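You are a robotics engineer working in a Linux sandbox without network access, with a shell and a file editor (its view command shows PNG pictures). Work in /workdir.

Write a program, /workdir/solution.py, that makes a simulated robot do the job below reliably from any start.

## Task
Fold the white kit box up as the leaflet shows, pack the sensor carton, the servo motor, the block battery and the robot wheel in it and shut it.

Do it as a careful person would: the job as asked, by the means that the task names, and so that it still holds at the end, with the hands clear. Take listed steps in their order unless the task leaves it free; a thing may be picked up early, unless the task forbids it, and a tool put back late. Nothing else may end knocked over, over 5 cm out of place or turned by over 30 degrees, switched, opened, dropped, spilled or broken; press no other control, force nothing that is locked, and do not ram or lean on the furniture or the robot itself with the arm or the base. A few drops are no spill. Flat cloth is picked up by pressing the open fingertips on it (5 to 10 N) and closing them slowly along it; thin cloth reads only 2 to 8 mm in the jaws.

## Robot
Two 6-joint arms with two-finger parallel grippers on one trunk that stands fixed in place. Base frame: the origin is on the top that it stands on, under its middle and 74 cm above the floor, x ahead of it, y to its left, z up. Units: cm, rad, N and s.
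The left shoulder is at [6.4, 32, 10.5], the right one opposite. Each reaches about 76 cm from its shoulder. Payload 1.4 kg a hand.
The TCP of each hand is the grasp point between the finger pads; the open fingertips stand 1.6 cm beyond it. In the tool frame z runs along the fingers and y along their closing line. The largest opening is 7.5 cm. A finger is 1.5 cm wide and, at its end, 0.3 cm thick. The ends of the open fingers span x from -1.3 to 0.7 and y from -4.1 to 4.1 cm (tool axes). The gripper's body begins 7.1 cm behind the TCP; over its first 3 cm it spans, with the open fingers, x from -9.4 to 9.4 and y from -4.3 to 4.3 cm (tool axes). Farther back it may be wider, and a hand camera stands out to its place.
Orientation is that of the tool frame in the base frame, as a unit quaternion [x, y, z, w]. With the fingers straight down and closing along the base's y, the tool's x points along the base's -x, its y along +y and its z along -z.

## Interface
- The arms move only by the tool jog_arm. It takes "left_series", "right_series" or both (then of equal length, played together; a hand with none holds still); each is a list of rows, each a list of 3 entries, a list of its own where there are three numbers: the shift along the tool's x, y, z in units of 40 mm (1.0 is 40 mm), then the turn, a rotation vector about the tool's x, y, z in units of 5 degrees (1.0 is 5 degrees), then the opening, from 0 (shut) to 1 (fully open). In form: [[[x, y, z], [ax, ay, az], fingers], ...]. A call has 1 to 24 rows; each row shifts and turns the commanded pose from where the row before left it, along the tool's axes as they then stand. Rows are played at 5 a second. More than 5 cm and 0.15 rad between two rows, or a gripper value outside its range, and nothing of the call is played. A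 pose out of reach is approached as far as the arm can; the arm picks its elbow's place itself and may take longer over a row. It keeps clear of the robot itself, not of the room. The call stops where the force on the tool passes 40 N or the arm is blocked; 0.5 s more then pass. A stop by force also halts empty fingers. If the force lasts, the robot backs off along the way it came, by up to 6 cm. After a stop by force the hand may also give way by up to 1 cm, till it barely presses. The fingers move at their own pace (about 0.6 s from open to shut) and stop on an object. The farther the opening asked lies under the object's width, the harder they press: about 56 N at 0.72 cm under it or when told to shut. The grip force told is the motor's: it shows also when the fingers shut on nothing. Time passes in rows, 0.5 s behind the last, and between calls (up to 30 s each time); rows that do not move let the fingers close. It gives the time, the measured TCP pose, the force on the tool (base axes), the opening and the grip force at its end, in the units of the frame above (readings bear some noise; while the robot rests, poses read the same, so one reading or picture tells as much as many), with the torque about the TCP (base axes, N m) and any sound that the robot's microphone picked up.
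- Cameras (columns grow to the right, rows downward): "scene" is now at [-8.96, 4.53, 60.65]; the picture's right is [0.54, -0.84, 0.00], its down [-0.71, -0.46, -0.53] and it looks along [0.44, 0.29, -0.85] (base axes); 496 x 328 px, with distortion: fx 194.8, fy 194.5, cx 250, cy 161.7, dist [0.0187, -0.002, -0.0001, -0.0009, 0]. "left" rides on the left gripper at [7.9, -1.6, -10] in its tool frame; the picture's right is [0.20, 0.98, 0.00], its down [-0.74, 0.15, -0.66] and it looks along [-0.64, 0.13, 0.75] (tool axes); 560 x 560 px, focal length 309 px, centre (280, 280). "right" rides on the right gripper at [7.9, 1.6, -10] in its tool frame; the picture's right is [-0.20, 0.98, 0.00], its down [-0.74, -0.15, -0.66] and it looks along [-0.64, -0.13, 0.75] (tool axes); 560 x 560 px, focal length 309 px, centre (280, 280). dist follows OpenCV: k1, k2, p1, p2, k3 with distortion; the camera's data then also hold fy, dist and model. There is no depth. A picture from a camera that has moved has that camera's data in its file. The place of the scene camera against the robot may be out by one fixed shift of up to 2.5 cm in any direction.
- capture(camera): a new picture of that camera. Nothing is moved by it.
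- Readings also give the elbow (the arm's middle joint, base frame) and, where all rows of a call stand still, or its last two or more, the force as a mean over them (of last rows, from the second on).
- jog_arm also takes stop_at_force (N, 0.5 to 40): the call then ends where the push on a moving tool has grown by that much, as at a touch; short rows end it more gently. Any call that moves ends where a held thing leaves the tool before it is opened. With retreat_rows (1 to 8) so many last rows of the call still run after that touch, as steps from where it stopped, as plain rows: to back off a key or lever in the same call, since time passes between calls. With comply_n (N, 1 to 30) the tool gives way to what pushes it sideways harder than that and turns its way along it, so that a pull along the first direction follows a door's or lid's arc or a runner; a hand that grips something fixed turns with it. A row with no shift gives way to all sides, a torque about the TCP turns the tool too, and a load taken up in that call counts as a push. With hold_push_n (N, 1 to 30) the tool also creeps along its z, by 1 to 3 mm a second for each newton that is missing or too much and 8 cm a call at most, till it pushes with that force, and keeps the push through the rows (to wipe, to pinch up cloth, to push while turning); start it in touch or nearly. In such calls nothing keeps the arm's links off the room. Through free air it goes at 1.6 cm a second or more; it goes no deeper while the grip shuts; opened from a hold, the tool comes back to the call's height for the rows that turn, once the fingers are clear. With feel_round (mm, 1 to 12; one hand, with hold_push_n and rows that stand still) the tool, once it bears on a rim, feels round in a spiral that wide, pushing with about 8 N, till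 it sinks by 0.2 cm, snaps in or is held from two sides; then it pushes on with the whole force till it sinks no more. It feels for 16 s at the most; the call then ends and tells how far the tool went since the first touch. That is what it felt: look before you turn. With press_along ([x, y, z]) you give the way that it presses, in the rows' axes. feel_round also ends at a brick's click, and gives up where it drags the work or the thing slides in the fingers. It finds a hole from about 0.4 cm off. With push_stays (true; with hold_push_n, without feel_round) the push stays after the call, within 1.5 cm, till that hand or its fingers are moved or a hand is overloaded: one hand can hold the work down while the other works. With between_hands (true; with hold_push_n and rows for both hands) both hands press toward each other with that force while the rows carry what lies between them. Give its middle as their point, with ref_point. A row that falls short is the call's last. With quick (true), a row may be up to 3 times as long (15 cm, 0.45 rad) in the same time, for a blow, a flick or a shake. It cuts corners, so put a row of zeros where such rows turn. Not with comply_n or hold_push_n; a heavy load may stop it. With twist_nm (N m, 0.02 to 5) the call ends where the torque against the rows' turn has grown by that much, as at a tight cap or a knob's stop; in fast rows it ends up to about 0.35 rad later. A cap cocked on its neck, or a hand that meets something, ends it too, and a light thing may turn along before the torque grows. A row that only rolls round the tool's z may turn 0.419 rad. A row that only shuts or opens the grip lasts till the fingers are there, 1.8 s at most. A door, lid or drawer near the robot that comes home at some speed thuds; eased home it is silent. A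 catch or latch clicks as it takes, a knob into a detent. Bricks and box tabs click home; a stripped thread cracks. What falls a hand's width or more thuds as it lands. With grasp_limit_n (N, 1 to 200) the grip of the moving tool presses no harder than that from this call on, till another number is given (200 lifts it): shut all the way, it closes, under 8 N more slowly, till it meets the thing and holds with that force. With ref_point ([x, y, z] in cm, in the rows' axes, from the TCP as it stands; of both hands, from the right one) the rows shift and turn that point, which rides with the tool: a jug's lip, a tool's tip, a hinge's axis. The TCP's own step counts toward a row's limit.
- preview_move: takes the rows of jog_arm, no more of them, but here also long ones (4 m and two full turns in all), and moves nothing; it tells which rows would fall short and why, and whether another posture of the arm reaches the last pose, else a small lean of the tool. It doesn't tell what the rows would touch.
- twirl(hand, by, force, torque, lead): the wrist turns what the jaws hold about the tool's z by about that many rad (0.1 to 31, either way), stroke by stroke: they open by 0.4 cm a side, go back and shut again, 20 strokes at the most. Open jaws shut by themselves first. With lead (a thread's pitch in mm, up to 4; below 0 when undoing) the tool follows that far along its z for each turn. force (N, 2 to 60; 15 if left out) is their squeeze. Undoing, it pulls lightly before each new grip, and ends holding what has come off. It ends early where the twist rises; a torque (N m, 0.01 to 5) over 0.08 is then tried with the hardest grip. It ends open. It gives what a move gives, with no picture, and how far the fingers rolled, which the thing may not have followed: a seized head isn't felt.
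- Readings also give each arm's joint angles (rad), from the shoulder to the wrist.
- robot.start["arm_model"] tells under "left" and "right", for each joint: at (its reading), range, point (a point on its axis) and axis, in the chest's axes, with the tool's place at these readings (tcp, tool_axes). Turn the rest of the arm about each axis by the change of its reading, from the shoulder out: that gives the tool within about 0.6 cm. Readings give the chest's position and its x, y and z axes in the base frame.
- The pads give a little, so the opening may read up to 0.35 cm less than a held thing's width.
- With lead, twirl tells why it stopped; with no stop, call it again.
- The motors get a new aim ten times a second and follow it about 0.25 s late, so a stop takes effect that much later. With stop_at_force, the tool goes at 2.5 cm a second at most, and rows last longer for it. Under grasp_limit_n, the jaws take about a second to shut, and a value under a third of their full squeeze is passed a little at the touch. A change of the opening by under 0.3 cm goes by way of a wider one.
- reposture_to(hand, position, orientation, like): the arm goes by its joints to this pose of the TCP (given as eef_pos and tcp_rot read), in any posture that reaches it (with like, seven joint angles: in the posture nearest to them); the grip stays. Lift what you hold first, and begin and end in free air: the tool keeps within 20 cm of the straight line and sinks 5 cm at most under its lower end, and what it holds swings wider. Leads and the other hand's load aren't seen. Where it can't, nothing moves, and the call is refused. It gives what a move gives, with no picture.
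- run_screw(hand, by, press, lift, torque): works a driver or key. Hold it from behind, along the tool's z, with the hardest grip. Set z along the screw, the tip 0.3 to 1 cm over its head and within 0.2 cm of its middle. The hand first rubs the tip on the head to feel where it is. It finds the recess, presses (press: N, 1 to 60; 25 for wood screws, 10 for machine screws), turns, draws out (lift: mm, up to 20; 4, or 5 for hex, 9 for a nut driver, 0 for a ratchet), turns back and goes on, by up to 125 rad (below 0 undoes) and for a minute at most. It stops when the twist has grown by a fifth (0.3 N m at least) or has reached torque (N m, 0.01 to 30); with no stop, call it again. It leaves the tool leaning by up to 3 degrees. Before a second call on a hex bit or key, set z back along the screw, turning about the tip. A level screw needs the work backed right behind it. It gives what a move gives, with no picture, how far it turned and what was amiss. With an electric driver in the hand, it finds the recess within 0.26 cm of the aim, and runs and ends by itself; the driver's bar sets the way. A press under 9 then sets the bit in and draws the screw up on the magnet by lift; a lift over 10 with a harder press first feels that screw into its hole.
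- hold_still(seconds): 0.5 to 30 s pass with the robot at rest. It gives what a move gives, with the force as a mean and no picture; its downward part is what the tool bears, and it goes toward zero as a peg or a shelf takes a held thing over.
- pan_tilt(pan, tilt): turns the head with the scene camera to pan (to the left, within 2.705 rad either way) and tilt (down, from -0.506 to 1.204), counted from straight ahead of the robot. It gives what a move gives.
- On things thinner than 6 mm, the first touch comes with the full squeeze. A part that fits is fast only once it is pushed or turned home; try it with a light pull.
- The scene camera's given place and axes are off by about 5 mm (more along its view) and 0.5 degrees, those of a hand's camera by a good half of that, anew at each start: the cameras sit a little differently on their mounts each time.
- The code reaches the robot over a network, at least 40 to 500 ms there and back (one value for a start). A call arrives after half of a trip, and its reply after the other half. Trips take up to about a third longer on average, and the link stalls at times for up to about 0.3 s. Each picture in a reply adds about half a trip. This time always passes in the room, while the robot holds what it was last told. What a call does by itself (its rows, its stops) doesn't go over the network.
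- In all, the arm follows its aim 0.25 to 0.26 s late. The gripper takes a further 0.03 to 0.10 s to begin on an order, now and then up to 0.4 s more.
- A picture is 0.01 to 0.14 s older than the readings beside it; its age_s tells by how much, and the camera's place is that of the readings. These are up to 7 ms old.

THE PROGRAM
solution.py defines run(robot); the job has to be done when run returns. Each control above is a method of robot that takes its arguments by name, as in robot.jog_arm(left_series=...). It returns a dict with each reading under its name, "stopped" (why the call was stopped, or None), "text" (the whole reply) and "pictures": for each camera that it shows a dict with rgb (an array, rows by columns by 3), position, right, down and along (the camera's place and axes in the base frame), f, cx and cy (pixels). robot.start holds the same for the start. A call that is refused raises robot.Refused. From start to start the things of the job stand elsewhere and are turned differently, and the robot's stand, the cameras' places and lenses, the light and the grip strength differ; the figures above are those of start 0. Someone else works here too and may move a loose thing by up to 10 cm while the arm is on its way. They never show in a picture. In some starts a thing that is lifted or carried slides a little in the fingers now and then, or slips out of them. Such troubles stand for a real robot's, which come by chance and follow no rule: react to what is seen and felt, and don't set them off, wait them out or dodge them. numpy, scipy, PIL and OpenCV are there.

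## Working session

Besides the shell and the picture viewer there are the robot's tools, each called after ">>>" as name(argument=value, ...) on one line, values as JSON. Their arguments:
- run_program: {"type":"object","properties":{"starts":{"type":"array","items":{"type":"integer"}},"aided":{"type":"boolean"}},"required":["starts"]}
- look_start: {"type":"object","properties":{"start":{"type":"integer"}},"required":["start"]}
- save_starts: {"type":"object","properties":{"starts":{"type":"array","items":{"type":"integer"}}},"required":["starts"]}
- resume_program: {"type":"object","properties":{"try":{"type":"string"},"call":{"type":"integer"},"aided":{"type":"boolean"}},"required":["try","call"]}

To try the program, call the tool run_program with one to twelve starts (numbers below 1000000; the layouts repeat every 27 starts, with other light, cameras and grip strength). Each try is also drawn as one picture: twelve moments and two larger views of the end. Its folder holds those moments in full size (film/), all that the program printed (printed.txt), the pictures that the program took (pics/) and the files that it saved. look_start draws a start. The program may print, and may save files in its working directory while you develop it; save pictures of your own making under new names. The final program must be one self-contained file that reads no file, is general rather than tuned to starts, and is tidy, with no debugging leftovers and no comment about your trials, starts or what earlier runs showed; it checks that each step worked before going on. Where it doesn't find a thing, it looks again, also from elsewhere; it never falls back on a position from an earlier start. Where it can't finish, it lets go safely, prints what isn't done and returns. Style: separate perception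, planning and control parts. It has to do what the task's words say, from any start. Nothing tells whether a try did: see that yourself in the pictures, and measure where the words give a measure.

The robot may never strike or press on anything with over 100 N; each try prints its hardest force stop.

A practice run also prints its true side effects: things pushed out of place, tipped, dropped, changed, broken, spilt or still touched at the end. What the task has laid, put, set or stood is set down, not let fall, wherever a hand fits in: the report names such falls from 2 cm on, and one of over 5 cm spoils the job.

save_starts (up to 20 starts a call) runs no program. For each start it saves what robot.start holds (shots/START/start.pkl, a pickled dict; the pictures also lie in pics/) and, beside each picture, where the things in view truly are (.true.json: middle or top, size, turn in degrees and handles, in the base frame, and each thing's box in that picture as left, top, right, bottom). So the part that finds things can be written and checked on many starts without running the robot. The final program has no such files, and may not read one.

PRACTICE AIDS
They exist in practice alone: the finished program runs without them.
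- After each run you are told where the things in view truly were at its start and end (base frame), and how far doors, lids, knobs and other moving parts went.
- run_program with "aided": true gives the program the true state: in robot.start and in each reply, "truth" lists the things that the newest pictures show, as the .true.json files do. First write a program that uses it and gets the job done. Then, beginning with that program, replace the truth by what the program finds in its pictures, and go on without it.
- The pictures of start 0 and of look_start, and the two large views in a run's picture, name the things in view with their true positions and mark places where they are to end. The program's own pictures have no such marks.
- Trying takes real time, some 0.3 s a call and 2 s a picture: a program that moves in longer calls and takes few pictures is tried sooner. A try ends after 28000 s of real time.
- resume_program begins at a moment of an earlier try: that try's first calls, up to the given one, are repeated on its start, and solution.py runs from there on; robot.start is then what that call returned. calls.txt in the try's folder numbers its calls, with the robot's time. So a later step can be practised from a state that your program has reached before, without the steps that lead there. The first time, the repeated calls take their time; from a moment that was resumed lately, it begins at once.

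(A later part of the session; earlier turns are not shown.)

```bash
cd /workdir && cat > /tmp/q.py <<'E'
exec(open('/workdir/tools/lib.py').read())
import re
for s in (137,141,143,148,152,153,154,158):
    log,S=load('054_start%d'%s); txt=open('runs/054_start%d/out.txt'%s).read(); txt=txt[txt.index('== LidShut'):]
    hand='left' if re.search(r'ready +t\d+ \[\S+ l',txt).start()==txt.index('ready') else 'right' if 1 else 0 if re.search(r'ready +t\d+ \[\S+ l',txt) else 'right'
E
cat > /tmp/q.py <<'E'
exec(open('/workdir/tools/lib.py').read())
import re
for s in (137,141,143,148,152,153,154,158):
    log,S=load('054_start%d'%s); txt=open('runs/054_start%d/out.txt'%s).read(); txt=txt[txt.index('== LidShut'):]
    hand={'l':'left','r':'right'}[re.search(r'ready +t\d+ \[\S+ (.)',txt)[1]]
    c0=S['shut1'][0]; t0=float(re.search(r'bent +t(\d+)',txt)[1]); t1=float(re.search(r'home +t(\d+)',txt)[1])
    a,b=call_at(log,t0-.6),call_at(log,t1-.6)
    E=estimate_at(S,a); print('==',s,hand); T={}
    for i in range(a,b+1):
        n,k,r=log[i]
        for t in r.get('truth',[]): T[t['name'].replace('white kit box ','')]=t.get('now')
        if n=='jog_arm' and hand+'_series' not in k: continue
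        o=''
        for h in (hand,OTHER[hand]):
            q=inverse(h,np.array(r[h+'_eef_pos']),Rotation.from_quat(r[h+'_tcp_rot']).as_matrix())[0]; p,R=E.true_pose(h,q)
            tips=sorted([((p+R@fingertip(f,r[h+'_gripper_width'])-E.origin)@E.heading)[[0,2]].round(2).tolist() for f in (1,-1)])
            if h==hand: o+='%s tilt %.0f '%(tips,np.degrees(np.arctan2(tips[1][1]-5.0,tips[1][0]+6.66)))
            elif h+'_series' in k: o+='| %s lean %.0f'%(tips[0],np.degrees(np.arcsin((E.heading.T@R)[0,2])))
        print(i,o,' true tilt %.0f BW %.0f FL %.0f'%(180-T['back wall']-T['lid'],T['back wall'],T['lid flap']))
E
python3 /tmp/q.py
```

```text
== 137 left
694 [[-7.83, 2.66], [-1.95, 7.31]] tilt 26   true tilt 31 BW 90 FL 51
695 [[-7.08, 3.29], [-2.48, 7.05]] tilt 26   true tilt 32 BW 90 FL 51
696 [[-7.09, 3.32], [-2.5, 7.08]] tilt 27   true tilt 33 BW 90 FL 51
698 [[-7.19, 3.22], [-2.23, 6.47]] tilt 18   true tilt 25 BW 90 FL 51
703 [[-7.16, 3.54], [-2.55, 7.14]] tilt 28 | [5.5, 5.83] lean -3  true tilt 33 BW 87 FL 106
704 [[-7.25, 3.47], [-1.9, 5.99]] tilt 12 | [6.33, 5.51] lean -2  true tilt 20 BW 89 FL 98
705 [[-7.76, 2.38], [-2.3, 4.68]] tilt -4 | [11.2, 9.25] lean -2  true tilt 2 BW 87 FL 89
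706 [[-7.62, 3.14], [-1.85, 4.4]] tilt -7   true tilt -3 BW 90 FL 88
== 141 right
640 [[-7.68, 2.63], [-1.81, 7.28]] tilt 25   true tilt 26 BW 90 FL 45
641 [[-6.94, 3.16], [-2.37, 6.93]] tilt 24   true tilt 25 BW 90 FL 45
642 [[-6.93, 3.18], [-2.37, 6.93]] tilt 24   true tilt 25 BW 90 FL 45
644 [[-7.06, 3.13], [-2.13, 6.4]] tilt 17   true tilt 18 BW 90 FL 45
649 [[-6.82, 3.34], [-2.19, 6.97]] tilt 24 | [5.19, 5.69] lean -4  true tilt 24 BW 87 FL 103
650 [[-7.01, 3.53], [-1.71, 6.11]] tilt 13 | [5.73, 5.39] lean -3  true tilt 16 BW 90 FL 98
651 [[-7.63, 2.24], [-2.2, 4.56]] tilt -6 | [11.37, 9.34] lean -3  true tilt -3 BW 88 FL 98
652 [[-7.52, 3.34], [-1.79, 4.66]] tilt -4   true tilt -3 BW 90 FL 98
== 143 left
809 [[-7.8, 2.55], [-1.9, 7.16]] tilt 24   true tilt 28 BW 90 FL 54
810 [[-6.82, 3.32], [-2.21, 7.07]] tilt 25   true tilt 28 BW 90 FL 54
811 [[-6.8, 3.33], [-2.21, 7.08]] tilt 25   true tilt 28 BW 90 FL 54
813 [[-6.93, 3.18], [-1.96, 6.4]] tilt 17   true tilt 20 BW 90 FL 54
817 [[-7.08, 3.34], [-2.38, 6.95]] tilt 24 | [5.27, 5.51] lean -3  true tilt 27 BW 84 FL 102
818 [[-6.9, 3.4], [-1.61, 6.0]] tilt 11 | [6.01, 5.31] lean -2  true tilt 18 BW 90 FL 98
819 [[-7.13, 3.51], [-1.74, 6.04]] tilt 12 | [10.99, 9.25] lean -2  true tilt 18 BW 90 FL 97
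820 [[-6.78, 4.57], [-1.11, 6.07]] tilt 11   true tilt 18 BW 90 FL 96
== 148 right
679 [[-7.78, 2.42], [-1.86, 7.03]] tilt 23   true tilt 22 BW 90 FL 50
680 [[-7.05, 3.14], [-2.45, 6.87]] tilt 24   true tilt 22 BW 90 FL 50
681 [[-7.04, 3.14], [-2.45, 6.87]] tilt 24   true tilt 22 BW 90 FL 50
683 [[-7.18, 2.94], [-2.2, 6.16]] tilt 15   true tilt 14 BW 90 FL 50
687 [[-7.24, 2.58], [-2.38, 6.05]] tilt 14 | [5.24, 6.29] lean -3  true tilt 9 BW 86 FL 54
688 [[-6.38, 2.73], [-1.05, 5.29]] tilt 3 | [1.25, 7.16] lean -13  true tilt 4 BW 91 FL 28
689 [[-6.69, 2.63], [-1.32, 5.11]] tilt 1 | [11.02, 9.62] lean -2  true tilt 3 BW 90 FL 27
690 [[-6.69, 3.79], [-0.98, 5.27]] tilt 3   true tilt 3 BW 91 FL 27
== 152 right
609 [[-7.9, 2.53], [-2.01, 7.14]] tilt 25   true tilt 25 BW 90 FL 46
610 [[-6.9, 2.94], [-2.32, 6.65]] tilt 21   true tilt 22 BW 90 FL 46
611 [[-6.87, 2.98], [-2.32, 6.67]] tilt 21   true tilt 22 BW 90 FL 46
613 [[-7.16, 2.9], [-2.19, 6.09]] tilt 14   true tilt 16 BW 90 FL 46
618 [[-7.46, 2.37], [-2.65, 5.82]] tilt 12 | [4.94, 6.23] lean -3  true tilt 9 BW 86 FL 54
619 [[-6.16, 2.39], [-0.88, 5.0]] tilt 0 | [0.72, 7.38] lean -14  true tilt 4 BW 91 FL 31
620 [[-6.49, 2.48], [-1.17, 5.05]] tilt 1 | [11.02, 9.48] lean -2  true tilt 4 BW 90 FL 30
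621 [[-6.57, 3.48], [-0.89, 5.04]] tilt 0   true tilt 4 BW 90 FL 30
== 153 left
651 [[-7.79, 2.59], [-1.9, 7.27]] tilt 25   true tilt 26 BW 90 FL 54
652 [[-7.06, 3.16], [-2.47, 6.93]] tilt 25   true tilt 26 BW 90 FL 54
653 [[-7.05, 3.2], [-2.49, 6.92]] tilt 25   true tilt 26 BW 90 FL 54
655 [[-7.11, 3.06], [-2.17, 6.27]] tilt 16   true tilt 18 BW 90 FL 54
662 [[-6.85, 3.32], [-2.21, 6.96]] tilt 24 | [5.18, 5.72] lean -3  true tilt 24 BW 84 FL 102
663 [[-6.82, 3.36], [-1.53, 5.98]] tilt 11 | [5.82, 5.3] lean -3  true tilt 15 BW 90 FL 97
664 [[-7.58, 2.13], [-2.13, 4.46]] tilt -7 | [10.97, 9.37] lean -2  true tilt -3 BW 88 FL 84
665 [[-7.48, 3.21], [-1.76, 4.49]] tilt -6   true tilt -3 BW 90 FL 88
== 154 right
880 [[-7.75, 2.34], [-1.86, 7.02]] tilt 23   true tilt 21 BW 90 FL 52
881 [[-7.05, 2.64], [-2.44, 6.38]] tilt 18   true tilt 17 BW 90 FL 52
882 [[-7.05, 2.66], [-2.44, 6.4]] tilt 18   true tilt 17 BW 90 FL 52
884 [[-7.2, 2.79], [-2.21, 6.05]] tilt 13   true tilt 12 BW 90 FL 44
888 [[-7.13, 2.43], [-2.29, 5.95]] tilt 12 | [5.88, 5.79] lean -1  true tilt 10 BW 86 FL 60
889 [[-5.71, 2.32], [-0.41, 5.06]] tilt 1 | [1.3, 6.74] lean -14  true tilt 3 BW 91 FL 27
890 [[-6.1, 2.36], [-0.75, 5.06]] tilt 1 | [10.86, 9.52] lean -2  true tilt 3 BW 90 FL 26
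891 [[-6.16, 3.48], [-0.44, 5.13]] tilt 1   true tilt 3 BW 91 FL 26
== 158 left
899 [[-7.5, 2.83], [-1.65, 7.49]] tilt 26   true tilt 34 BW 90 FL 53
900 [[-6.73, 3.17], [-2.18, 6.92]] tilt 23   true tilt 32 BW 90 FL 53
901 [[-6.77, 3.17], [-2.23, 6.9]] tilt 23   true tilt 32 BW 90 FL 53
903 [[-6.92, 3.22], [-2.0, 6.45]] tilt 17   true tilt 25 BW 90 FL 53
907 [[-7.07, 3.51], [-2.44, 7.1]] tilt 26 | [5.67, 5.82] lean -3  true tilt 35 BW 86 FL 106
908 [[-7.4, 3.92], [-2.13, 6.41]] tilt 17 | [6.31, 5.68] lean -2  true tilt 34 BW 91 FL 104
909 [[-7.95, 2.2], [-2.48, 4.42]] tilt -8 | [11.17, 9.36] lean -2  true tilt -3 BW 88 FL 84
910 [[-7.31, 3.24], [-1.56, 4.52]] tilt -5   true tilt -3 BW 90 FL 87
```

```bash
cd /workdir && cat > /tmp/e.py <<'E'
import sys; sys.path.insert(0,'/workdir/tools')
from ed import sub, cut
S='/workdir/src/c_shapes.py'; J='/workdir/src/e_job.py'
sub(S,"""    TUCKED, SQUEEZE, PUSH = 83, 9, 17  # the flap's slope as it enters, the force that takes it there, and that on the lid
""","""    TUCKED, SQUEEZE, PUSH = 106, 9, 17  # the flap's angle as it enters, the force that takes it there, and that on the lid
    TRIES = (0, 0), (0.35, 0.3), (-0.3, 0.3), (0.6, 0.6)  # how much higher the lid is kept, and how much farther the flap is pushed
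""")
sub(S,"""        folded = self.FOLDED, self.FOLDED + self.TUCKED, self.SQUEEZE, 7
        entered = self.ENTERED, self.ENTERED + self.TUCKED, self.SQUEEZE, self.PUSH
""","""        folded, entered = (self.FOLDED, self.TUCKED, self.SQUEEZE, 7), (self.ENTERED, self.TUCKED, self.SQUEEZE, self.PUSH)
""")
sub(S,"max(z - 1.1, self.LOWEST)), over_lid(blades, across, -2)","max(z - 1.4, self.LOWEST)), over_lid(blades, across, -7)")
sub(S,"""        return [[hover, ready], folding, entering, easing + [easing[-1].shifted(3 * X + Z), hover]]""",
"""        return [[hover, ready], folding, entering, easing, [easing[-1].shifted(3 * X + Z), hover]]""")
cut(J,"        self.follow(hand, lower)\n","    def perform(self, task):",'''        self.follow(hand, lower)
        tucked = any(self.tuck_flap(other, tucking, keeping, *variation) for variation in tuck.TRIES)
        if tucked:
            self.follow(hand, home)
            self.note('home', hand)
            self.lean_on(hand, home[-1], 15)
            self.note('pressed', hand)
        del self.holding[hand]
        self.end(hand, leave, task.outcome if tucked else {**task.undone, 'flap': (55, 12)})

    def sag(self, hand, stop):
        return self.arms.lag_and_give(hand, *self.on_box([stop]))[0][2]

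    def rise_to(self, hand, stop):
        """Brings a hand that leans on the card to the height of a stop; returns how far above it the hand has to aim for that."""
        rise = 0.0
        for _ in range(3):
            if abs(self.sag(hand, stop)) > 0.12:
                rise += 0.8 * self.sag(hand, stop)
                self.follow(hand, [stop.shifted(rise * Z)] * 2)
        return rise

    def tuck_flap(self, hand, legs, backing, higher, farther):
        """Folds the flap in against the other hand, and takes it down. The lid rises as the flap folds, and drops once it is in."""
        other, (approach, *legs, leave), ajar = OTHER[hand], legs, backing[0][0].shifted((higher - 0.1) * Z)
        self.follow(other, [ajar] * 2)
        rise = higher - 0.1 + self.rise_to(other, ajar)
        self.note('free', other)
        self.fly(hand, approach[0])
        self.glide(hand, approach)
        self.arms.settle(hand)
        self.note('at flap', hand)
        self.follow(hand, between(approach[-1], legs[0][0], 0.7))
        start, drops = self.sag(other, ajar), []
        for own, others in zip(legs, backing):
            if not drops or drops[0] < 0:
                self.arms.follow({hand: self.on_box([stop.shifted(-farther * X) for stop in own]),
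                                  other: self.on_box([stop.shifted(rise * Z * (not drops)) for stop in others])})
                drops.append(self.sag(other, ajar) - start)
                self.note('tuck %.2f' % drops[-1], other)
                self.note('tuck', hand)
        self.follow(hand, leave)
        self.note('tuck %.2f' % (self.sag(other, ajar) - start), other)
        return drops[0] < 0 and self.sag(other, ajar) - higher > 1.35

''')
sub(J,"        if self.arms.lag_and_give(hand, *self.on_box([stop]))[0][2] > 1.5:","        if self.sag(hand, stop) > 1.5:")
E
cat tools/ed.py; python3 /tmp/e.py; grep -n "def perform" src/e_job.py; sed -n '/^def find_box/,/^def /p' src/b_zscene.py; sed -n 1,60p mim/sim.py | grep -n "def __init__\|err" | head
```

```text
def sub(path, old, new, count=1):
    s = open(path).read(); assert old in s, (path, old[:60]); open(path, 'w').write(s.replace(old, new, count))
def cut(path, start, end, new):
    s = open(path).read(); a = s.index(start); b = s.index(end, a) if end else len(s); open(path, 'w').write(s[:a] + new + s[b:])
577:    def perform(self, task):
def find_box(views, angles, edges, near=None):
    """The box's pose and how clearly it shows: anywhere before the robot, or near a pose where it was."""
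    if near is None:
        poses, eye = poses_on(edges, (2, 50), (-45, 46), np.arange(0, 360, 7.5), 0), 60 * Z
    else:
        poses = poses_on(edges, near[0] + np.array([-15, 16]), near[1] + np.array([-15, 16]), np.degrees(near[2]) + np.arange(-48, 49, 6), -5, 2.0)
        eye = (views[0].position - near * [1, 1, 0]) @ turn(Z, near[2])
    return match_outline(views, brightness(views), *silhouette(angles, eye), poses)


def find_leaflet(views, edges, taken):
27:    def __init__(s,box=(24,-14,90),items=None,seed=0,mu_f=.5,mu_t=.4,mu_c=.4,kc=.0134,keep=.52,Lmin=6,fric=1.,err=0.,catch=False,his=None,strong=1.,angles=None,obst=''):
```

```bash
cd /workdir && cat > /tmp/e.py <<'E'
import sys; sys.path.insert(0,'/workdir/tools')
from ed import sub, cut
J='/workdir/src/e_job.py'
sub(J,"""        tucked = any(self.tuck_flap(other, tucking, keeping, *variation) for variation in tuck.TRIES)
        if tucked:
            self.follow(hand, home)
            self.note('home', hand)
            self.lean_on(hand, home[-1], 15)
            self.note('pressed', hand)
        del self.holding[hand]
        self.end(hand, leave, task.outcome if tucked else {**task.undone, 'flap': (55, 12)})
""","""        tucked = any(self.tuck_flap(other, tucking, keeping, *variation) for variation in tuck.TRIES)
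        del self.holding[hand]
        if not tucked:
            return self.end(hand, leave[-3:], {**task.undone, 'flap': (55, 12)})
        self.follow(hand, home)
        self.note('home', hand)
        self.lean_on(hand, home[-1], 15)
        self.note('pressed', hand)
        self.end(hand, leave, task.outcome)
""")
sub(J,"""        for least in (0.6, 0.3):
            pose, shows = find_box(self.views_of(self.estimate.origin), self.angles, self.room.table_edges, self.estimate.x[36:])
            self.note('refind %s %.2f' % (pose * [1, 1, 57.3], shows))
            if shows > least:
                self.planner.forgive()
""","""        for least in (0.6, 0.3):
            views, changes = self.views_of(self.estimate.origin), [{}] + [SPRUNG_LID] * bool(self.angles['lid'] > 75)
            found = [(*find_box(views, {**self.angles, **change}, self.room.table_edges, self.estimate.x[36:]), change) for change in changes]
            pose, shows, change = max(found, key=lambda match: match[1])
            self.note('refind %s %.2f %s' % (pose * [1, 1, 57.3], shows, change or ''))
            if shows > least:
                self.planner.forgive()
                self.expect({name: (angle, 8) for name, angle in change.items()})
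""")
E
python3 /tmp/e.py; cat > /tmp/p10.py <<'E'
def main(d):
    d.park_both(); d.survey=lambda *a: None; global ARG; ARG=(); tags=[]
    d.note=lambda tag,hand=None: tags.append(tag[5:]+'(%.0f,%.0f)'%(180-d.sim.angles()['lid']-d.sim.angles()['back wall'],d.sim.angles()['lid flap'])) if tag.startswith('tuck ') or tag=='free' else None
    t=LidShut(d.angles,'lid'); d.shut_lid(t); d.arms.wait(5); print('max',np.degrees(d.sim.hi[d.sim.hn.index('lid flap')]).round(), [round(d.sim.angles()[k]) for k in ('back wall','lid','lid flap')],d.choice[1][0],((d.sim.true_box()[0]-d.E.origin)@d.E.heading).round(1)[:2],d.sim.hits or '',*tags)
E
sed -i 's/cut -c1-220/cut -c1-300/' /tmp/t13.sh; time bash /tmp/t13.sh | sed -E "s/'items.*\}\} None//; s/'//g"; tools/o.sh 054 147 | sed -n '/== FrontRoll/,$p' | cut -c1-135 | head -60
```

```text
--- {seed: 1, err: 0.004, box: (26, 0, 180), } None	max 111.0 [87, 96, 80] r [-0.4  0.2] {(left cam, lid flap): 8.6} (25,42) -0.67(34,109) -0.66(33,107) 0.51(15,94) 0.56(15,91) (15,91) -0.27(17,106) 2.22(-3,84) 2.21(-3,81) 2.21(-3,81)
--- {seed: 2, err: 0.004, box: (26, 0, 180), , strong: 1.25} None	max 104.0 [87, 96, 80] r [ 1.  -0.1]  (20,42) -0.42(25,97) 1.26(4,88) 1.31(4,87) 1.37(3,86) (3,87) -1.18(3,87) 2.22(-3,80) 2.21(-3,80) 2.21(-3,80)
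--- {seed: 3, err: 0.004, box: (26, 0, 180), , strong: 0.8} None	max 108.0 [87, 96, 80] r [0. 0.]  (19,42) -0.69(25,108) 1.80(-3,82) 1.80(-3,80) 1.80(-3,80)
--- {seed: 4, err: 0.004, box: (26, 0, 0), } None	max 108.0 [87, 96, 80] l [ 0.1 -0. ]  (22,42) -0.65(29,108) 1.31(5,88) 1.35(5,88) 1.58(2,86)
--- {seed: 5, err: 0.004, box: (30, -5, 20), } None	max 107.0 [87, 96, 80] l [ 0.1 -0. ]  (20,42) -0.45(24,107) 1.34(2,85) 1.79(-3,80) 1.79(-3,80)
--- {seed: 7, err: 0.004, box: (30, 7, 150), } None	max 111.0 [87, 96, 81] r [ 0.2 -0. ]  (24,42) -0.83(33,111) 0.75(13,103) 1.25(8,90) 1.59(4,87)
--- {seed: 12, err: 0.004, box: (34, 0, 60), } None	max 107.0 [87, 96, 80] l [-0.2  0. ]  (17,42) -0.30(20,84) -0.14(18,86) 0.97(5,37) 0.98(5,37) (20,43) -0.72(27,107) 1.56(1,85) 1.98(-3,80) 1.98(-3,80)
--- {seed: 9, err: 0.004, box: (34, 5, 120), } None	max 108.0 [87, 96, 80] r [ 0.2 -0.3]  (15,42) -0.30(18,83) -0.42(18,86) -0.39(17,81) 0.78(4,35) (17,43) -0.42(20,75) -0.19(18,86) -0.19(18,84) 1.05(4,31) (8,45) 0.11(7,48) -0.82(19,48) (22,48) -1.11(30,108) 0.37(13,100) 1.83(-3,80) 1.83(-3,80)
--- {seed: 10, err: 0.004, box: (22, 4, 170), } None	max 108.0 [87, 96, 80] r [0.1 0. ]  (22,42) -0.73(30,108) 1.22(6,89) 1.28(5,88) 1.48(3,87)
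--- {seed: 11, err: 0.004, box: (28, -8, 200), } None	max 106.0 [87, 96, 80] r [1.7 0.2] {(left finger1 0, right finger1 0): 0.6} (17,42) -0.41(21,106) 0.94(5,88) 0.99(4,87) 1.07(3,87) (3,87) -1.00(3,87) 2.15(-3,80) 2.12(-3,80) 2.12(-3,80)
--- {seed: 13, err: 0.004, box: (24, 8, -20), } None	max 106.0 [86, 86, 89] l [ 0.4 -0.2]  (18,42) -0.31(21,82) -0.10(17,83) 0.66(9,54) 0.82(7,46) (20,46) -0.55(25,77) 0.02(18,86) 0.05(17,80) 1.08(6,43) (12,44) -0.10(13,67) 0.56(5,39) 0.56(5,39) 0.58(5,38) (24,45) -0.99(33,105) 0.93(11,97) 1.07(9,93) 1.11(9,90)
--- {seed: 14, err: 0.004, box: (30, 0, 190), , strong: 1.15} None	max 107.0 [86, 90, 86] r [0.8 0.6]  (17,42) -0.17(19,80) -0.17(17,83) 0.67(8,51) 0.84(6,43) (21,43) -0.52(26,76) 0.08(18,85) 0.15(17,77) 1.25(5,39) (12,45) 0.15(11,62) -0.63(21,50) (26,50) -0.79(34,107) 1.17(8,93) 1.26(7,91) 1.48(5,87)
--- {seed: 15, err: 0.004, box: (26, -3, 10), , strong: 0.85} None	max 108.0 [87, 96, 80] l [-0.  0.]  (20,42) -0.39(24,84) 0.06(18,86) 0.06(18,84) 1.22(5,36) (24,43) -1.15(34,108) 1.14(9,97) 1.44(5,88) 2.20(-3,81)
--- {seed: 6, err: 0.004, box: (26, 0, 180), , angles: {right side: 88, left side: 88, right front ear: 90, left front ear: 90, right back ear: 88, left back ear: 88, front wall: 90, wall top: 90, inner wall: 90, right lid wing: 100, left lid wing: 100, lid flap: 55, 	max 117.0 [87, 96, 80] r [0.1 0. ]  (17,55) -0.73(24,110) 1.69(-3,82) 1.68(-3,80) 1.68(-3,80)
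== FrontRoll front wall t573 
ready t591 [0.9 l -1 0 28 15] hold [-4 0.] lean 30 box [28.3, -20.1] 159.0
 ! call 314 jog_arm row 2 (left hand): the force on the tool passed its limit at 40 [[-0.5, 0.6, 0.6], [0.6, 0.8, 1.1]]
BLOCKED stopped in row 2 (left hand): the force on the tool passed its limit at 40 N (th t615 FW=89 WT=29 IW=119 fe-=90 S+=88 fe+=90 S-
== move front wall t623 FW=53 WT=18 IW=65 S+=80 S-=81 box [28.0, -20.9] 158.0
goal [18 -18 120.01] 1.8 37 t623 
ready t641 [1.5 r S- 1 0] 
slid t652 [0.2 -1.1 12.3] F[1 0 4.] S-=81 box [18.5, -18.1] -151.0 t0 est [18.1 -18 119.9]
== FrontRoll front wall t652 
ready t672 [1.1 l -1 0 40 0] hold [-4 0.] lean 30 box [18.5, -18.1] -151.0
 ! call 348 jog_arm row 2 (left hand): the held thing left the tool; the commanded p [[-1.1, 0.4, -0.2], [0.3, 0.6, 0.4]]
bent t693 [4.6 -0.6 1.7] F[-0 1 -1.] w2.11 IW=124
shut t695 [5.5 -0.4 1.6] F[2 0 2.] w0.83 WT=56 box [19.0, -19.0] -152.0
top t721 [3.5 6.8 5.3] F[-1 -16 -11.] WT=59 IW=121 BW=4 S+=88 box [20.4, -18.0, 2.9] -147.0 t19
eased t726 [5.8 -0.9 4.1] F[-2 6 -5.] w0.83 BW=2 S-=88 box [19.5, -18.4, 3.0] -149.0 t19
 ! right hand out of reach row 1 (row 1: the arm would meet the robot's body; short by 0.6 cm and 0.035 rad)
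 ! refused reposture_to it found no way there; nothing moved
eased t729 [5.8 -0.5 4.2] F[-1 4 -5.] w0.82 WT=57 IW=122 BW=0 box [19.0, -18.7, 3.1] -150.0 t19
rocked t733 [5.4 -0 4.3] F[0 2 -4.] w0.82 box [18.7, -19.4, 3.2] -151.0 t19
top t758 [4 6.6 5.2] F[-1 -14 -9.] WT=59 IW=121 box [20.8, -18.4, 2.7] -149.0 t16
eased t764 [5.6 -0.8 4.2] F[-1 4 -4.] w0.83 box [19.5, -18.7, 2.5] -150.0 t15
 ! right hand out of reach row 1 (row 1: the arm would meet the robot's body; short by 0.7 cm and 0.035 rad)
 ! refused reposture_to it found no way there; nothing moved
eased t767 [5.8 -0.6 4.3] F[-1 3 -4.] w0.85 WT=57 IW=122 box [19.3, -18.6, 2.1] -150.0 t12
rocked t771 [5.3 -0.2 4.5] F[0 2 -4.] w0.82 box [19.2, -19.3, 2.1] -150.0 t11
top t796 [5.7 4.9 5.5] F[-2 -2 -3.] WT=59 IW=121 BW=-1 box [19.0, -19.3, 2.1] -150.0 t11
 ! right hand out of reach row 3 (row 3: the arm would meet the robot's body; short by 0.6 cm and 0.035 rad)
eased t802 [5.5 -0.1 4.5] F[0 2 -4.] w0.82 WT=56 IW=122 box [19.0, -19.1, 2.0] -149.0 t11
 ! right hand out of reach row 2 (row 2: the arm would meet the robot's body; short by 0.7 cm and 0.035 rad)
eased t806 [5.7 -0.1 4.5] F[-1 2 -4.] w0.86 be+=88 box [18.8, -19.0, 1.9] -150.0 t11
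rocked t810 [5.5 -0 4.5] F[-0 2 -4.] w0.84 box [19.0, -19.2, 1.4] -150.0 t7
left t825 [11.3 -10 12.6] F[-1 0 1.] FW=55 WT=33 IW=73 fe-=86 fe+=86 S-=81 box [18.8, -20.1] -161.0
== move front wall t825 
goal [18 -16 120.01] 1.7 39 t825 
ready t842 [1.5 r S- 1 0] S+=82 box [18.9, -20.1] -161.0
slid t851 [-6.7 -2.3 16.3] F[0 1 3.] S-=81 box [18.5, -16.5] -151.0 t0 est [18.1 -16.3 119.8]
== FrontRoll front wall t851 
ready t872 [1.1 l -1 0 40 0] hold [-4 0.] lean 30 BW=0 box [18.5, -16.5] -151.0
 ! call 445 jog_arm row 3 (left hand): the held thing left the tool; the commanded p [[0.5, -2.8, 0.7], [0.4, 0.1, 0.4]]
 ! call 447 jog_arm row 1 (left hand): the held thing left the tool; the commanded p [[0.0, 0.9, 0.6], [-0.7, 0.6, 1.1]]
 ! call 448 jog_arm row 1 (left hand): the held thing left the tool; the commanded p [[-0.2, -0.6, 2.4], [0.0, 0.0, -0.1]]
 ! call 449 jog_arm row 2 (left hand): the held thing left the tool; the commanded p [[-0.4, 2.0, -0.7], [0.4, 0.8, -0.4]]
bent t890 [5.4 -0.2 1.9] F[-1 -0 -1.] w1.99 FW=89 WT=46 IW=112 S+=87 S-=87 be-=89 box [18.7, -16.9] -151.0
shut t892 [6 -0.1 1.9] F[1 -0 2.] w0.86 WT=57 IW=122 box [18.7, -16.9] -151.0
top t919 [5.5 3.8 7.5] F[-2 -3 -10.] box [19.1, -17.4, 2.0] -150.0 t11
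eased t924 [4.9 0 4.3] F[2 1 -3.] w0.87 WT=48 IW=124 box [19.4, -17.9, 0.4] -149.0 t1
eased t927 [4.8 0 4.4] F[2 1 -4.] w0.88 WT=46 box [19.6, -17.9] -149.0
rocked t931 [5 0.1 4.6] F[1 2 -5.] w0.80 WT=44 box [19.3, -17.9] -151.0 t1
top t952 [5.3 5 5.4] F[-1 -3 -2.] WT=46 S+=88 box [19.8, -17.7, 0.3] -150.0 t1
eased t957 [4.8 -0.2 4.6] F[1 2 -5.] w0.85 WT=44 box [19.8, -17.8] -150.0
eased t960 [4.8 -0.2 4.6] F[2 2 -5.] w0.84 WT=45
rocked t964 [5 0.1 4.7] F[1 1 -5.] w0.82 WT=43 IW=126 BW=-1 S-=88 box [19.4, -17.9, 0.3] -151.0 t1
top t990 [5.3 5 5.6] F[-0 -1 -2.] WT=45 box [19.6, -17.5, 0.3] -151.0 t1
eased t995 [4.9 -0.1 4.7] F[1 2 -5.] w0.80 WT=43 box [19.7, -17.8, 0.3] -150.0 t1
eased t998 [4.9 -0.1 4.6] F[2 2 -4.] w0.80 WT=44 box [19.7, -17.8] -150.0 t1
rocked t1001 [5 0.1 4.7] F[0 2 -5.] w0.83 IW=123 box [19.4, -17.8] -151.0
left t1021 [12.3 -4.8 14.8] F[0 -1 1.] FW=55 WT=33 IW=75 fe-=87 fe+=86 S-=81 box [19.7, -18.7] -155.0
== FrontRoll front wall t1021 
ready t1043 [0.9 l -1 0 40 0] hold [-4 0.] lean 30 BW=0 S+=80 box [19.7, -18.7] -155.0
 ! call 523 jog_arm row 2 (left hand): the held thing left the tool; the commanded p [[1.8, -3.6, 1.3], [0.0, 0.5, 0.8]]
real	0m40.625s
user	1m13.693s
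sys	0m0.264s
```

```bash
cd /workdir && cat > /tmp/e.py <<'E'
import sys; sys.path.insert(0,'/workdir/tools')
from ed import sub, cut
S='/workdir/src/c_shapes.py'; J='/workdir/src/e_job.py'
sub(S,"TRIES = (0, 0), (0.35, 0.3), (-0.3, 0.3), (0.6, 0.6)  # how much higher the lid is kept, and how much farther the flap is pushed",
      "TRIES = (0, 0), (0.3, 0.3), (-0.2, 0.5), (0.6, 0.7)  # how much higher the hands keep, and how much farther they push the flap")
sub(S,"np.linspace(entered, (*entered[:2], 1, 12), 10))","np.linspace(entered, (*entered[:2], 1, self.LAST), 10))")
sub(S,"    TRIES = ","    LAST = 16\n    TRIES = ")
cut(S,"    LOWEST = 5.5\n","class Slide",'''    HEIGHTS = 5.6, 6.0, 5.6  # of the fingertips: under the flap's edge, clear of the front wall, and on top of it
    LEAN = -7
    options = [(abs(across - 10) / 80, (blades, across)) for blades in (1, -1) for across in (-5, 5, 15, 30)]

    def legs(self, blades, across):
        def at(height, angles, squeeze=0.0, down=0.0):
            R, t = placement('flap', angles)
            edge = R @ [-27.48, 0, 0] + t
            return Stop((edge[0] + 0.3, self.v, height), over_lid(blades, across, self.LEAN), 0.0, force=(-squeeze, 0, 0.2 * squeeze * (down > 9)))

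        under, clear, on_top = self.HEIGHTS
        folding, entering, easing = ([at(height, *step) for height, step in zip(np.linspace(*heights, len(leg)), leg)]
                                     for heights, leg in zip(((under, clear), (clear, on_top), (on_top, on_top)), self.course))
        ready = at(under, self.still).shifted(1.6 * X)
        hover = from_above(ready.shifted(X), 9.5)
        return [[hover, ready], folding, entering, easing, [easing[-1].shifted(3 * X + Z), hover]]


''')
cut(J,"    def tuck_flap(self","    def perform(self, task):",'''    def tuck_flap(self, hand, legs, backing, higher, farther):
        """Folds the flap in against the other hand, and takes it down. The lid rises as the flap folds, and drops once it is in."""
        def together(own, others):
            self.arms.follow({hand: self.on_box(own), other: self.on_box(others)})
            self.note('tuck %.2f %.2f' % (self.sag(other, ajar), self.lag(hand, own[-1])[0]), other)
            self.note('tuck', hand)

        approach, folding, entering, easing, leave = ([stop.shifted(higher * Z - farther * X) for stop in leg] for leg in legs)
        other, ajar = OTHER[hand], backing[0][0].shifted((higher - 0.1) * Z)
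        self.follow(other, [ajar] * 2)
        rise = higher - 0.1 + self.rise_to(other, ajar)
        self.note('free', other)
        self.fly(hand, approach[0])
        self.glide(hand, approach)
        self.arms.settle(hand)
        self.note('at flap', hand)
        self.follow(hand, between(approach[-1], folding[0], 0.7))
        before = self.sag(other, ajar)
        together(folding, [stop.shifted(rise * Z) for stop in backing[0]])
        folded = self.sag(other, ajar) < before and self.lag(hand, folding[-1])[0] + farther > -1.1
        if folded:
            together(entering, backing[1])
            together(easing, backing[2])
        together(leave, backing[2][-1:] if folded else [ajar])
        return folded and self.sag(other, ajar) - higher > 1.2

''')
sub(J,"""    def sag(self, hand, stop):
        return self.arms.lag_and_give(hand, *self.on_box([stop]))[0][2]

""","")
sub(J,"    def missing_force(self","""    def lag(self, hand, stop):
        return self.arms.lag_and_give(hand, *self.on_box([stop]))[0] @ self.estimate.heading

    def sag(self, hand, stop):
        return self.lag(hand, stop)[2]

    def missing_force(self""")
sub(J,"        before = self.arms.lag_and_give(hand, *self.on_box(backing[-1:]))[0]\n","        before = self.lag(hand, backing[-1])\n")
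sub(J,"(before - self.arms.lag_and_give(hand, *self.on_box(backing[-1:]))[0])[:2]","(self.estimate.heading @ (before - self.lag(hand, backing[-1])))[:2]")
E
sed -n '/^class FlapTuck/,/^class Slide/p' src/c_shapes.py | tail -8; python3 /tmp/e.py; cat > /tmp/p10.py <<'E'
def main(d):
    d.park_both(); d.survey=lambda *a: None; tags=[]; exec(os.environ.get('SET',''))
    d.note=lambda tag,hand=None: tags.append((tag[5:] or '\n   ')+'(%.0f,%.0f)'%(180-d.sim.angles()['lid']-d.sim.angles()['back wall'],d.sim.angles()['lid flap'])) if tag.startswith('tuck ') or tag=='free' else None
    t=LidShut(d.angles,'lid'); d.shut_lid(t); d.arms.wait(5); A=d.sim.angles(); n=sum('\n' in t for t in tags)
    print('RES',ARG,n,int(A['lid']+A['back wall']>175),np.degrees(d.sim.hi[d.sim.hn.index('lid flap')]).round(),d.choice[1][0],((d.sim.true_box()[0]-d.E.origin)@d.E.heading).round(1)[:2],d.sim.hits or '',*[t.replace('\n','|') for t in tags])
E
cat > /tmp/t15.py <<'E'
import subprocess,sys,os,numpy as np
rng=np.random.default_rng(1); B=['26,0,180','26,0,0','30,-5,20','30,7,150','34,0,60','34,5,120','22,4,170','28,-8,200','24,8,-20','30,0,190','26,-3,10']; C=[]
for i in range(int(os.environ.get('N',32))):
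    b=B[i%len(B)]; C.append("arg=%d,seed=%d,err=.005,box=(%s),items=items((%s)),strong=%.2f,mu_f=%.2f,angles={**ANG,'lid flap':%d}"%(i,i+20,b,b,rng.uniform(.8,1.2),rng.uniform(.33,.5),rng.uniform(44,57)))
for SET in sys.argv[1:] or ['']:
    P=[subprocess.Popen(['python3','mim/go.py','exp/p7.py,/tmp/p10.py']+C[k::2],stdout=subprocess.PIPE,stderr=subprocess.STDOUT,text=True,env={**os.environ,'SET':SET}) for k in (0,1)]
    out=''.join(p.communicate()[0] for p in P); R=[l for l in out.splitlines() if l.startswith('RES')]
    v=np.array([[float(x) for x in l.split()[2:5]] for l in R]); print('##',SET,len(R),'first',((v[:,0]==1)&(v[:,1]==1)).sum(),'ok',v[:,1].sum(),'max',np.percentile(v[:,2],[50,90,100]))
    if os.environ.get('V'): print('\n'.join(l[4:250] for l,x in zip(R,v) if x[0]>1 or not x[1] or '{' in l)); print('\n'.join(l for l in out.splitlines() if 'Error' in l or 'Blocked' in l or 'Changed' in l))
E
time V=1 python3 /tmp/t15.py
```

```text
            return Stop((u + 0.3, self.v, max(z - 1.4, self.LOWEST)), over_lid(blades, across, -7), 0.0, force=(-squeeze, 0, 0.2 * squeeze * (down > 9)))

        ready, (folding, entering, easing) = at(self.still).shifted(1.6 * X), ([at(*step) for step in leg] for leg in self.course)
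        hover = from_above(ready.shifted(X), 9.5)
        return [[hover, ready], folding, entering, easing, [easing[-1].shifted(3 * X + Z), hover]]


class Slide(Task):
##  32 first 24 ok 31.0 max [111. 117. 119.]
8 2 1 109.0 l [ 1.8 -0.1] {('left finger-1 1', 'right finger1 0'): 2.6} |   (19,51) -0.83 -0.35(28,109) 0.69 -0.93(9,97) 0.89 -0.93(6,89) 1.04 0.12(5,88) |   (5,88) -1.18 5.93(5,88) 2.11 6.29(-3,80) 2.11 1.44(-3,80) 2.11 0.13(-3,80)
12 1 1 113.0 l [ 1.3 -0.2] {('right cam', 'lid flap'): 10.1} |   (26,50) -0.97 -0.24(40,112) -0.59 -1.14(33,107) 1.41 -1.40(4,87) 1.88 0.03(-3,80)
26 2 1 111.0 l [0.  0.1]  |   (18,52) -0.50 -1.31(22,85) -0.10 -0.37(18,54) |   (19,54) -0.63 -0.09(28,107) 1.35 -0.61(4,87) 2.01 1.10(-3,80) 2.01 -0.31(-3,80)
28 1 0 115.0 r [11.1  1.8]  |   (119,54) -1.83 3.42(116,54) 4.43 4.36(122,54) 4.91 1.14(127,54) 4.92 0.01(127,54)
30 2 1 113.0 l [ 1.6 -0.4] {('left finger-1 1', 'right finger1 0'): 1.2} |   (24,49) -0.96 0.24(35,113) 0.74 -0.50(14,103) 1.08 -0.72(10,91) 1.18 0.03(9,90) |   (10,90) -1.00 6.04(10,90) 2.23 6.54(1,85) 2.52 1.37(-3,80) 2.52 0.06(-3,80)
9 2 1 119.0 r [0.8 0.3]  |   (12,56) -0.37 4.98(16,54) 0.53 5.67(6,44) 0.55 1.29(5,43) 0.56 0.03(5,43) |   (18,52) -1.10 -0.01(30,115) 0.53 -1.47(9,96) 1.59 1.20(-3,81) 1.59 0.02(-3,81)
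15 4 1 113.0 l [1. 0.]  |   (14,53) -0.01 -0.71(13,66) 0.15 -0.23(11,57) |   (15,57) 0.14 -0.73(15,70) 0.39 -0.25(12,57) |   (10,57) -0.06 4.92(12,49) 0.42 5.07(5,43) 0.47 2.27(5,39) 0.47 -0.05(5,39) |   (23,49) -0.73 -0.20(35,113) 1.09 -1.91(7,9
19 2 1 108.0 l [ 1.1 -0.1]  |   (16,50) -0.64 -0.25(22,107) 0.67 -0.60(6,89) 0.85 -0.58(4,87) 1.09 0.14(2,85) |   (2,85) -0.99 5.89(2,85) 1.84 6.79(-3,80) 1.85 1.47(-3,80) 1.85 0.16(-3,80)
27 4 1 107.0 r [0.4 0.6]  |   (10,46) 0.28 4.51(6,42) 0.22 0.06(7,42) |   (13,42) -0.92 0.15(23,107) 1.38 4.92(-3,83) 1.38 1.16(-3,80) 1.38 -0.22(-3,80) |   (-3,80) -0.89 4.71(-3,80) 0.89 4.84(-3,83) 0.90 1.17(-3,80) 0.90 -0.22(-3,80) |   (-3,80)

real	1m20.486s
user	2m35.331s
sys	0m0.325s
```

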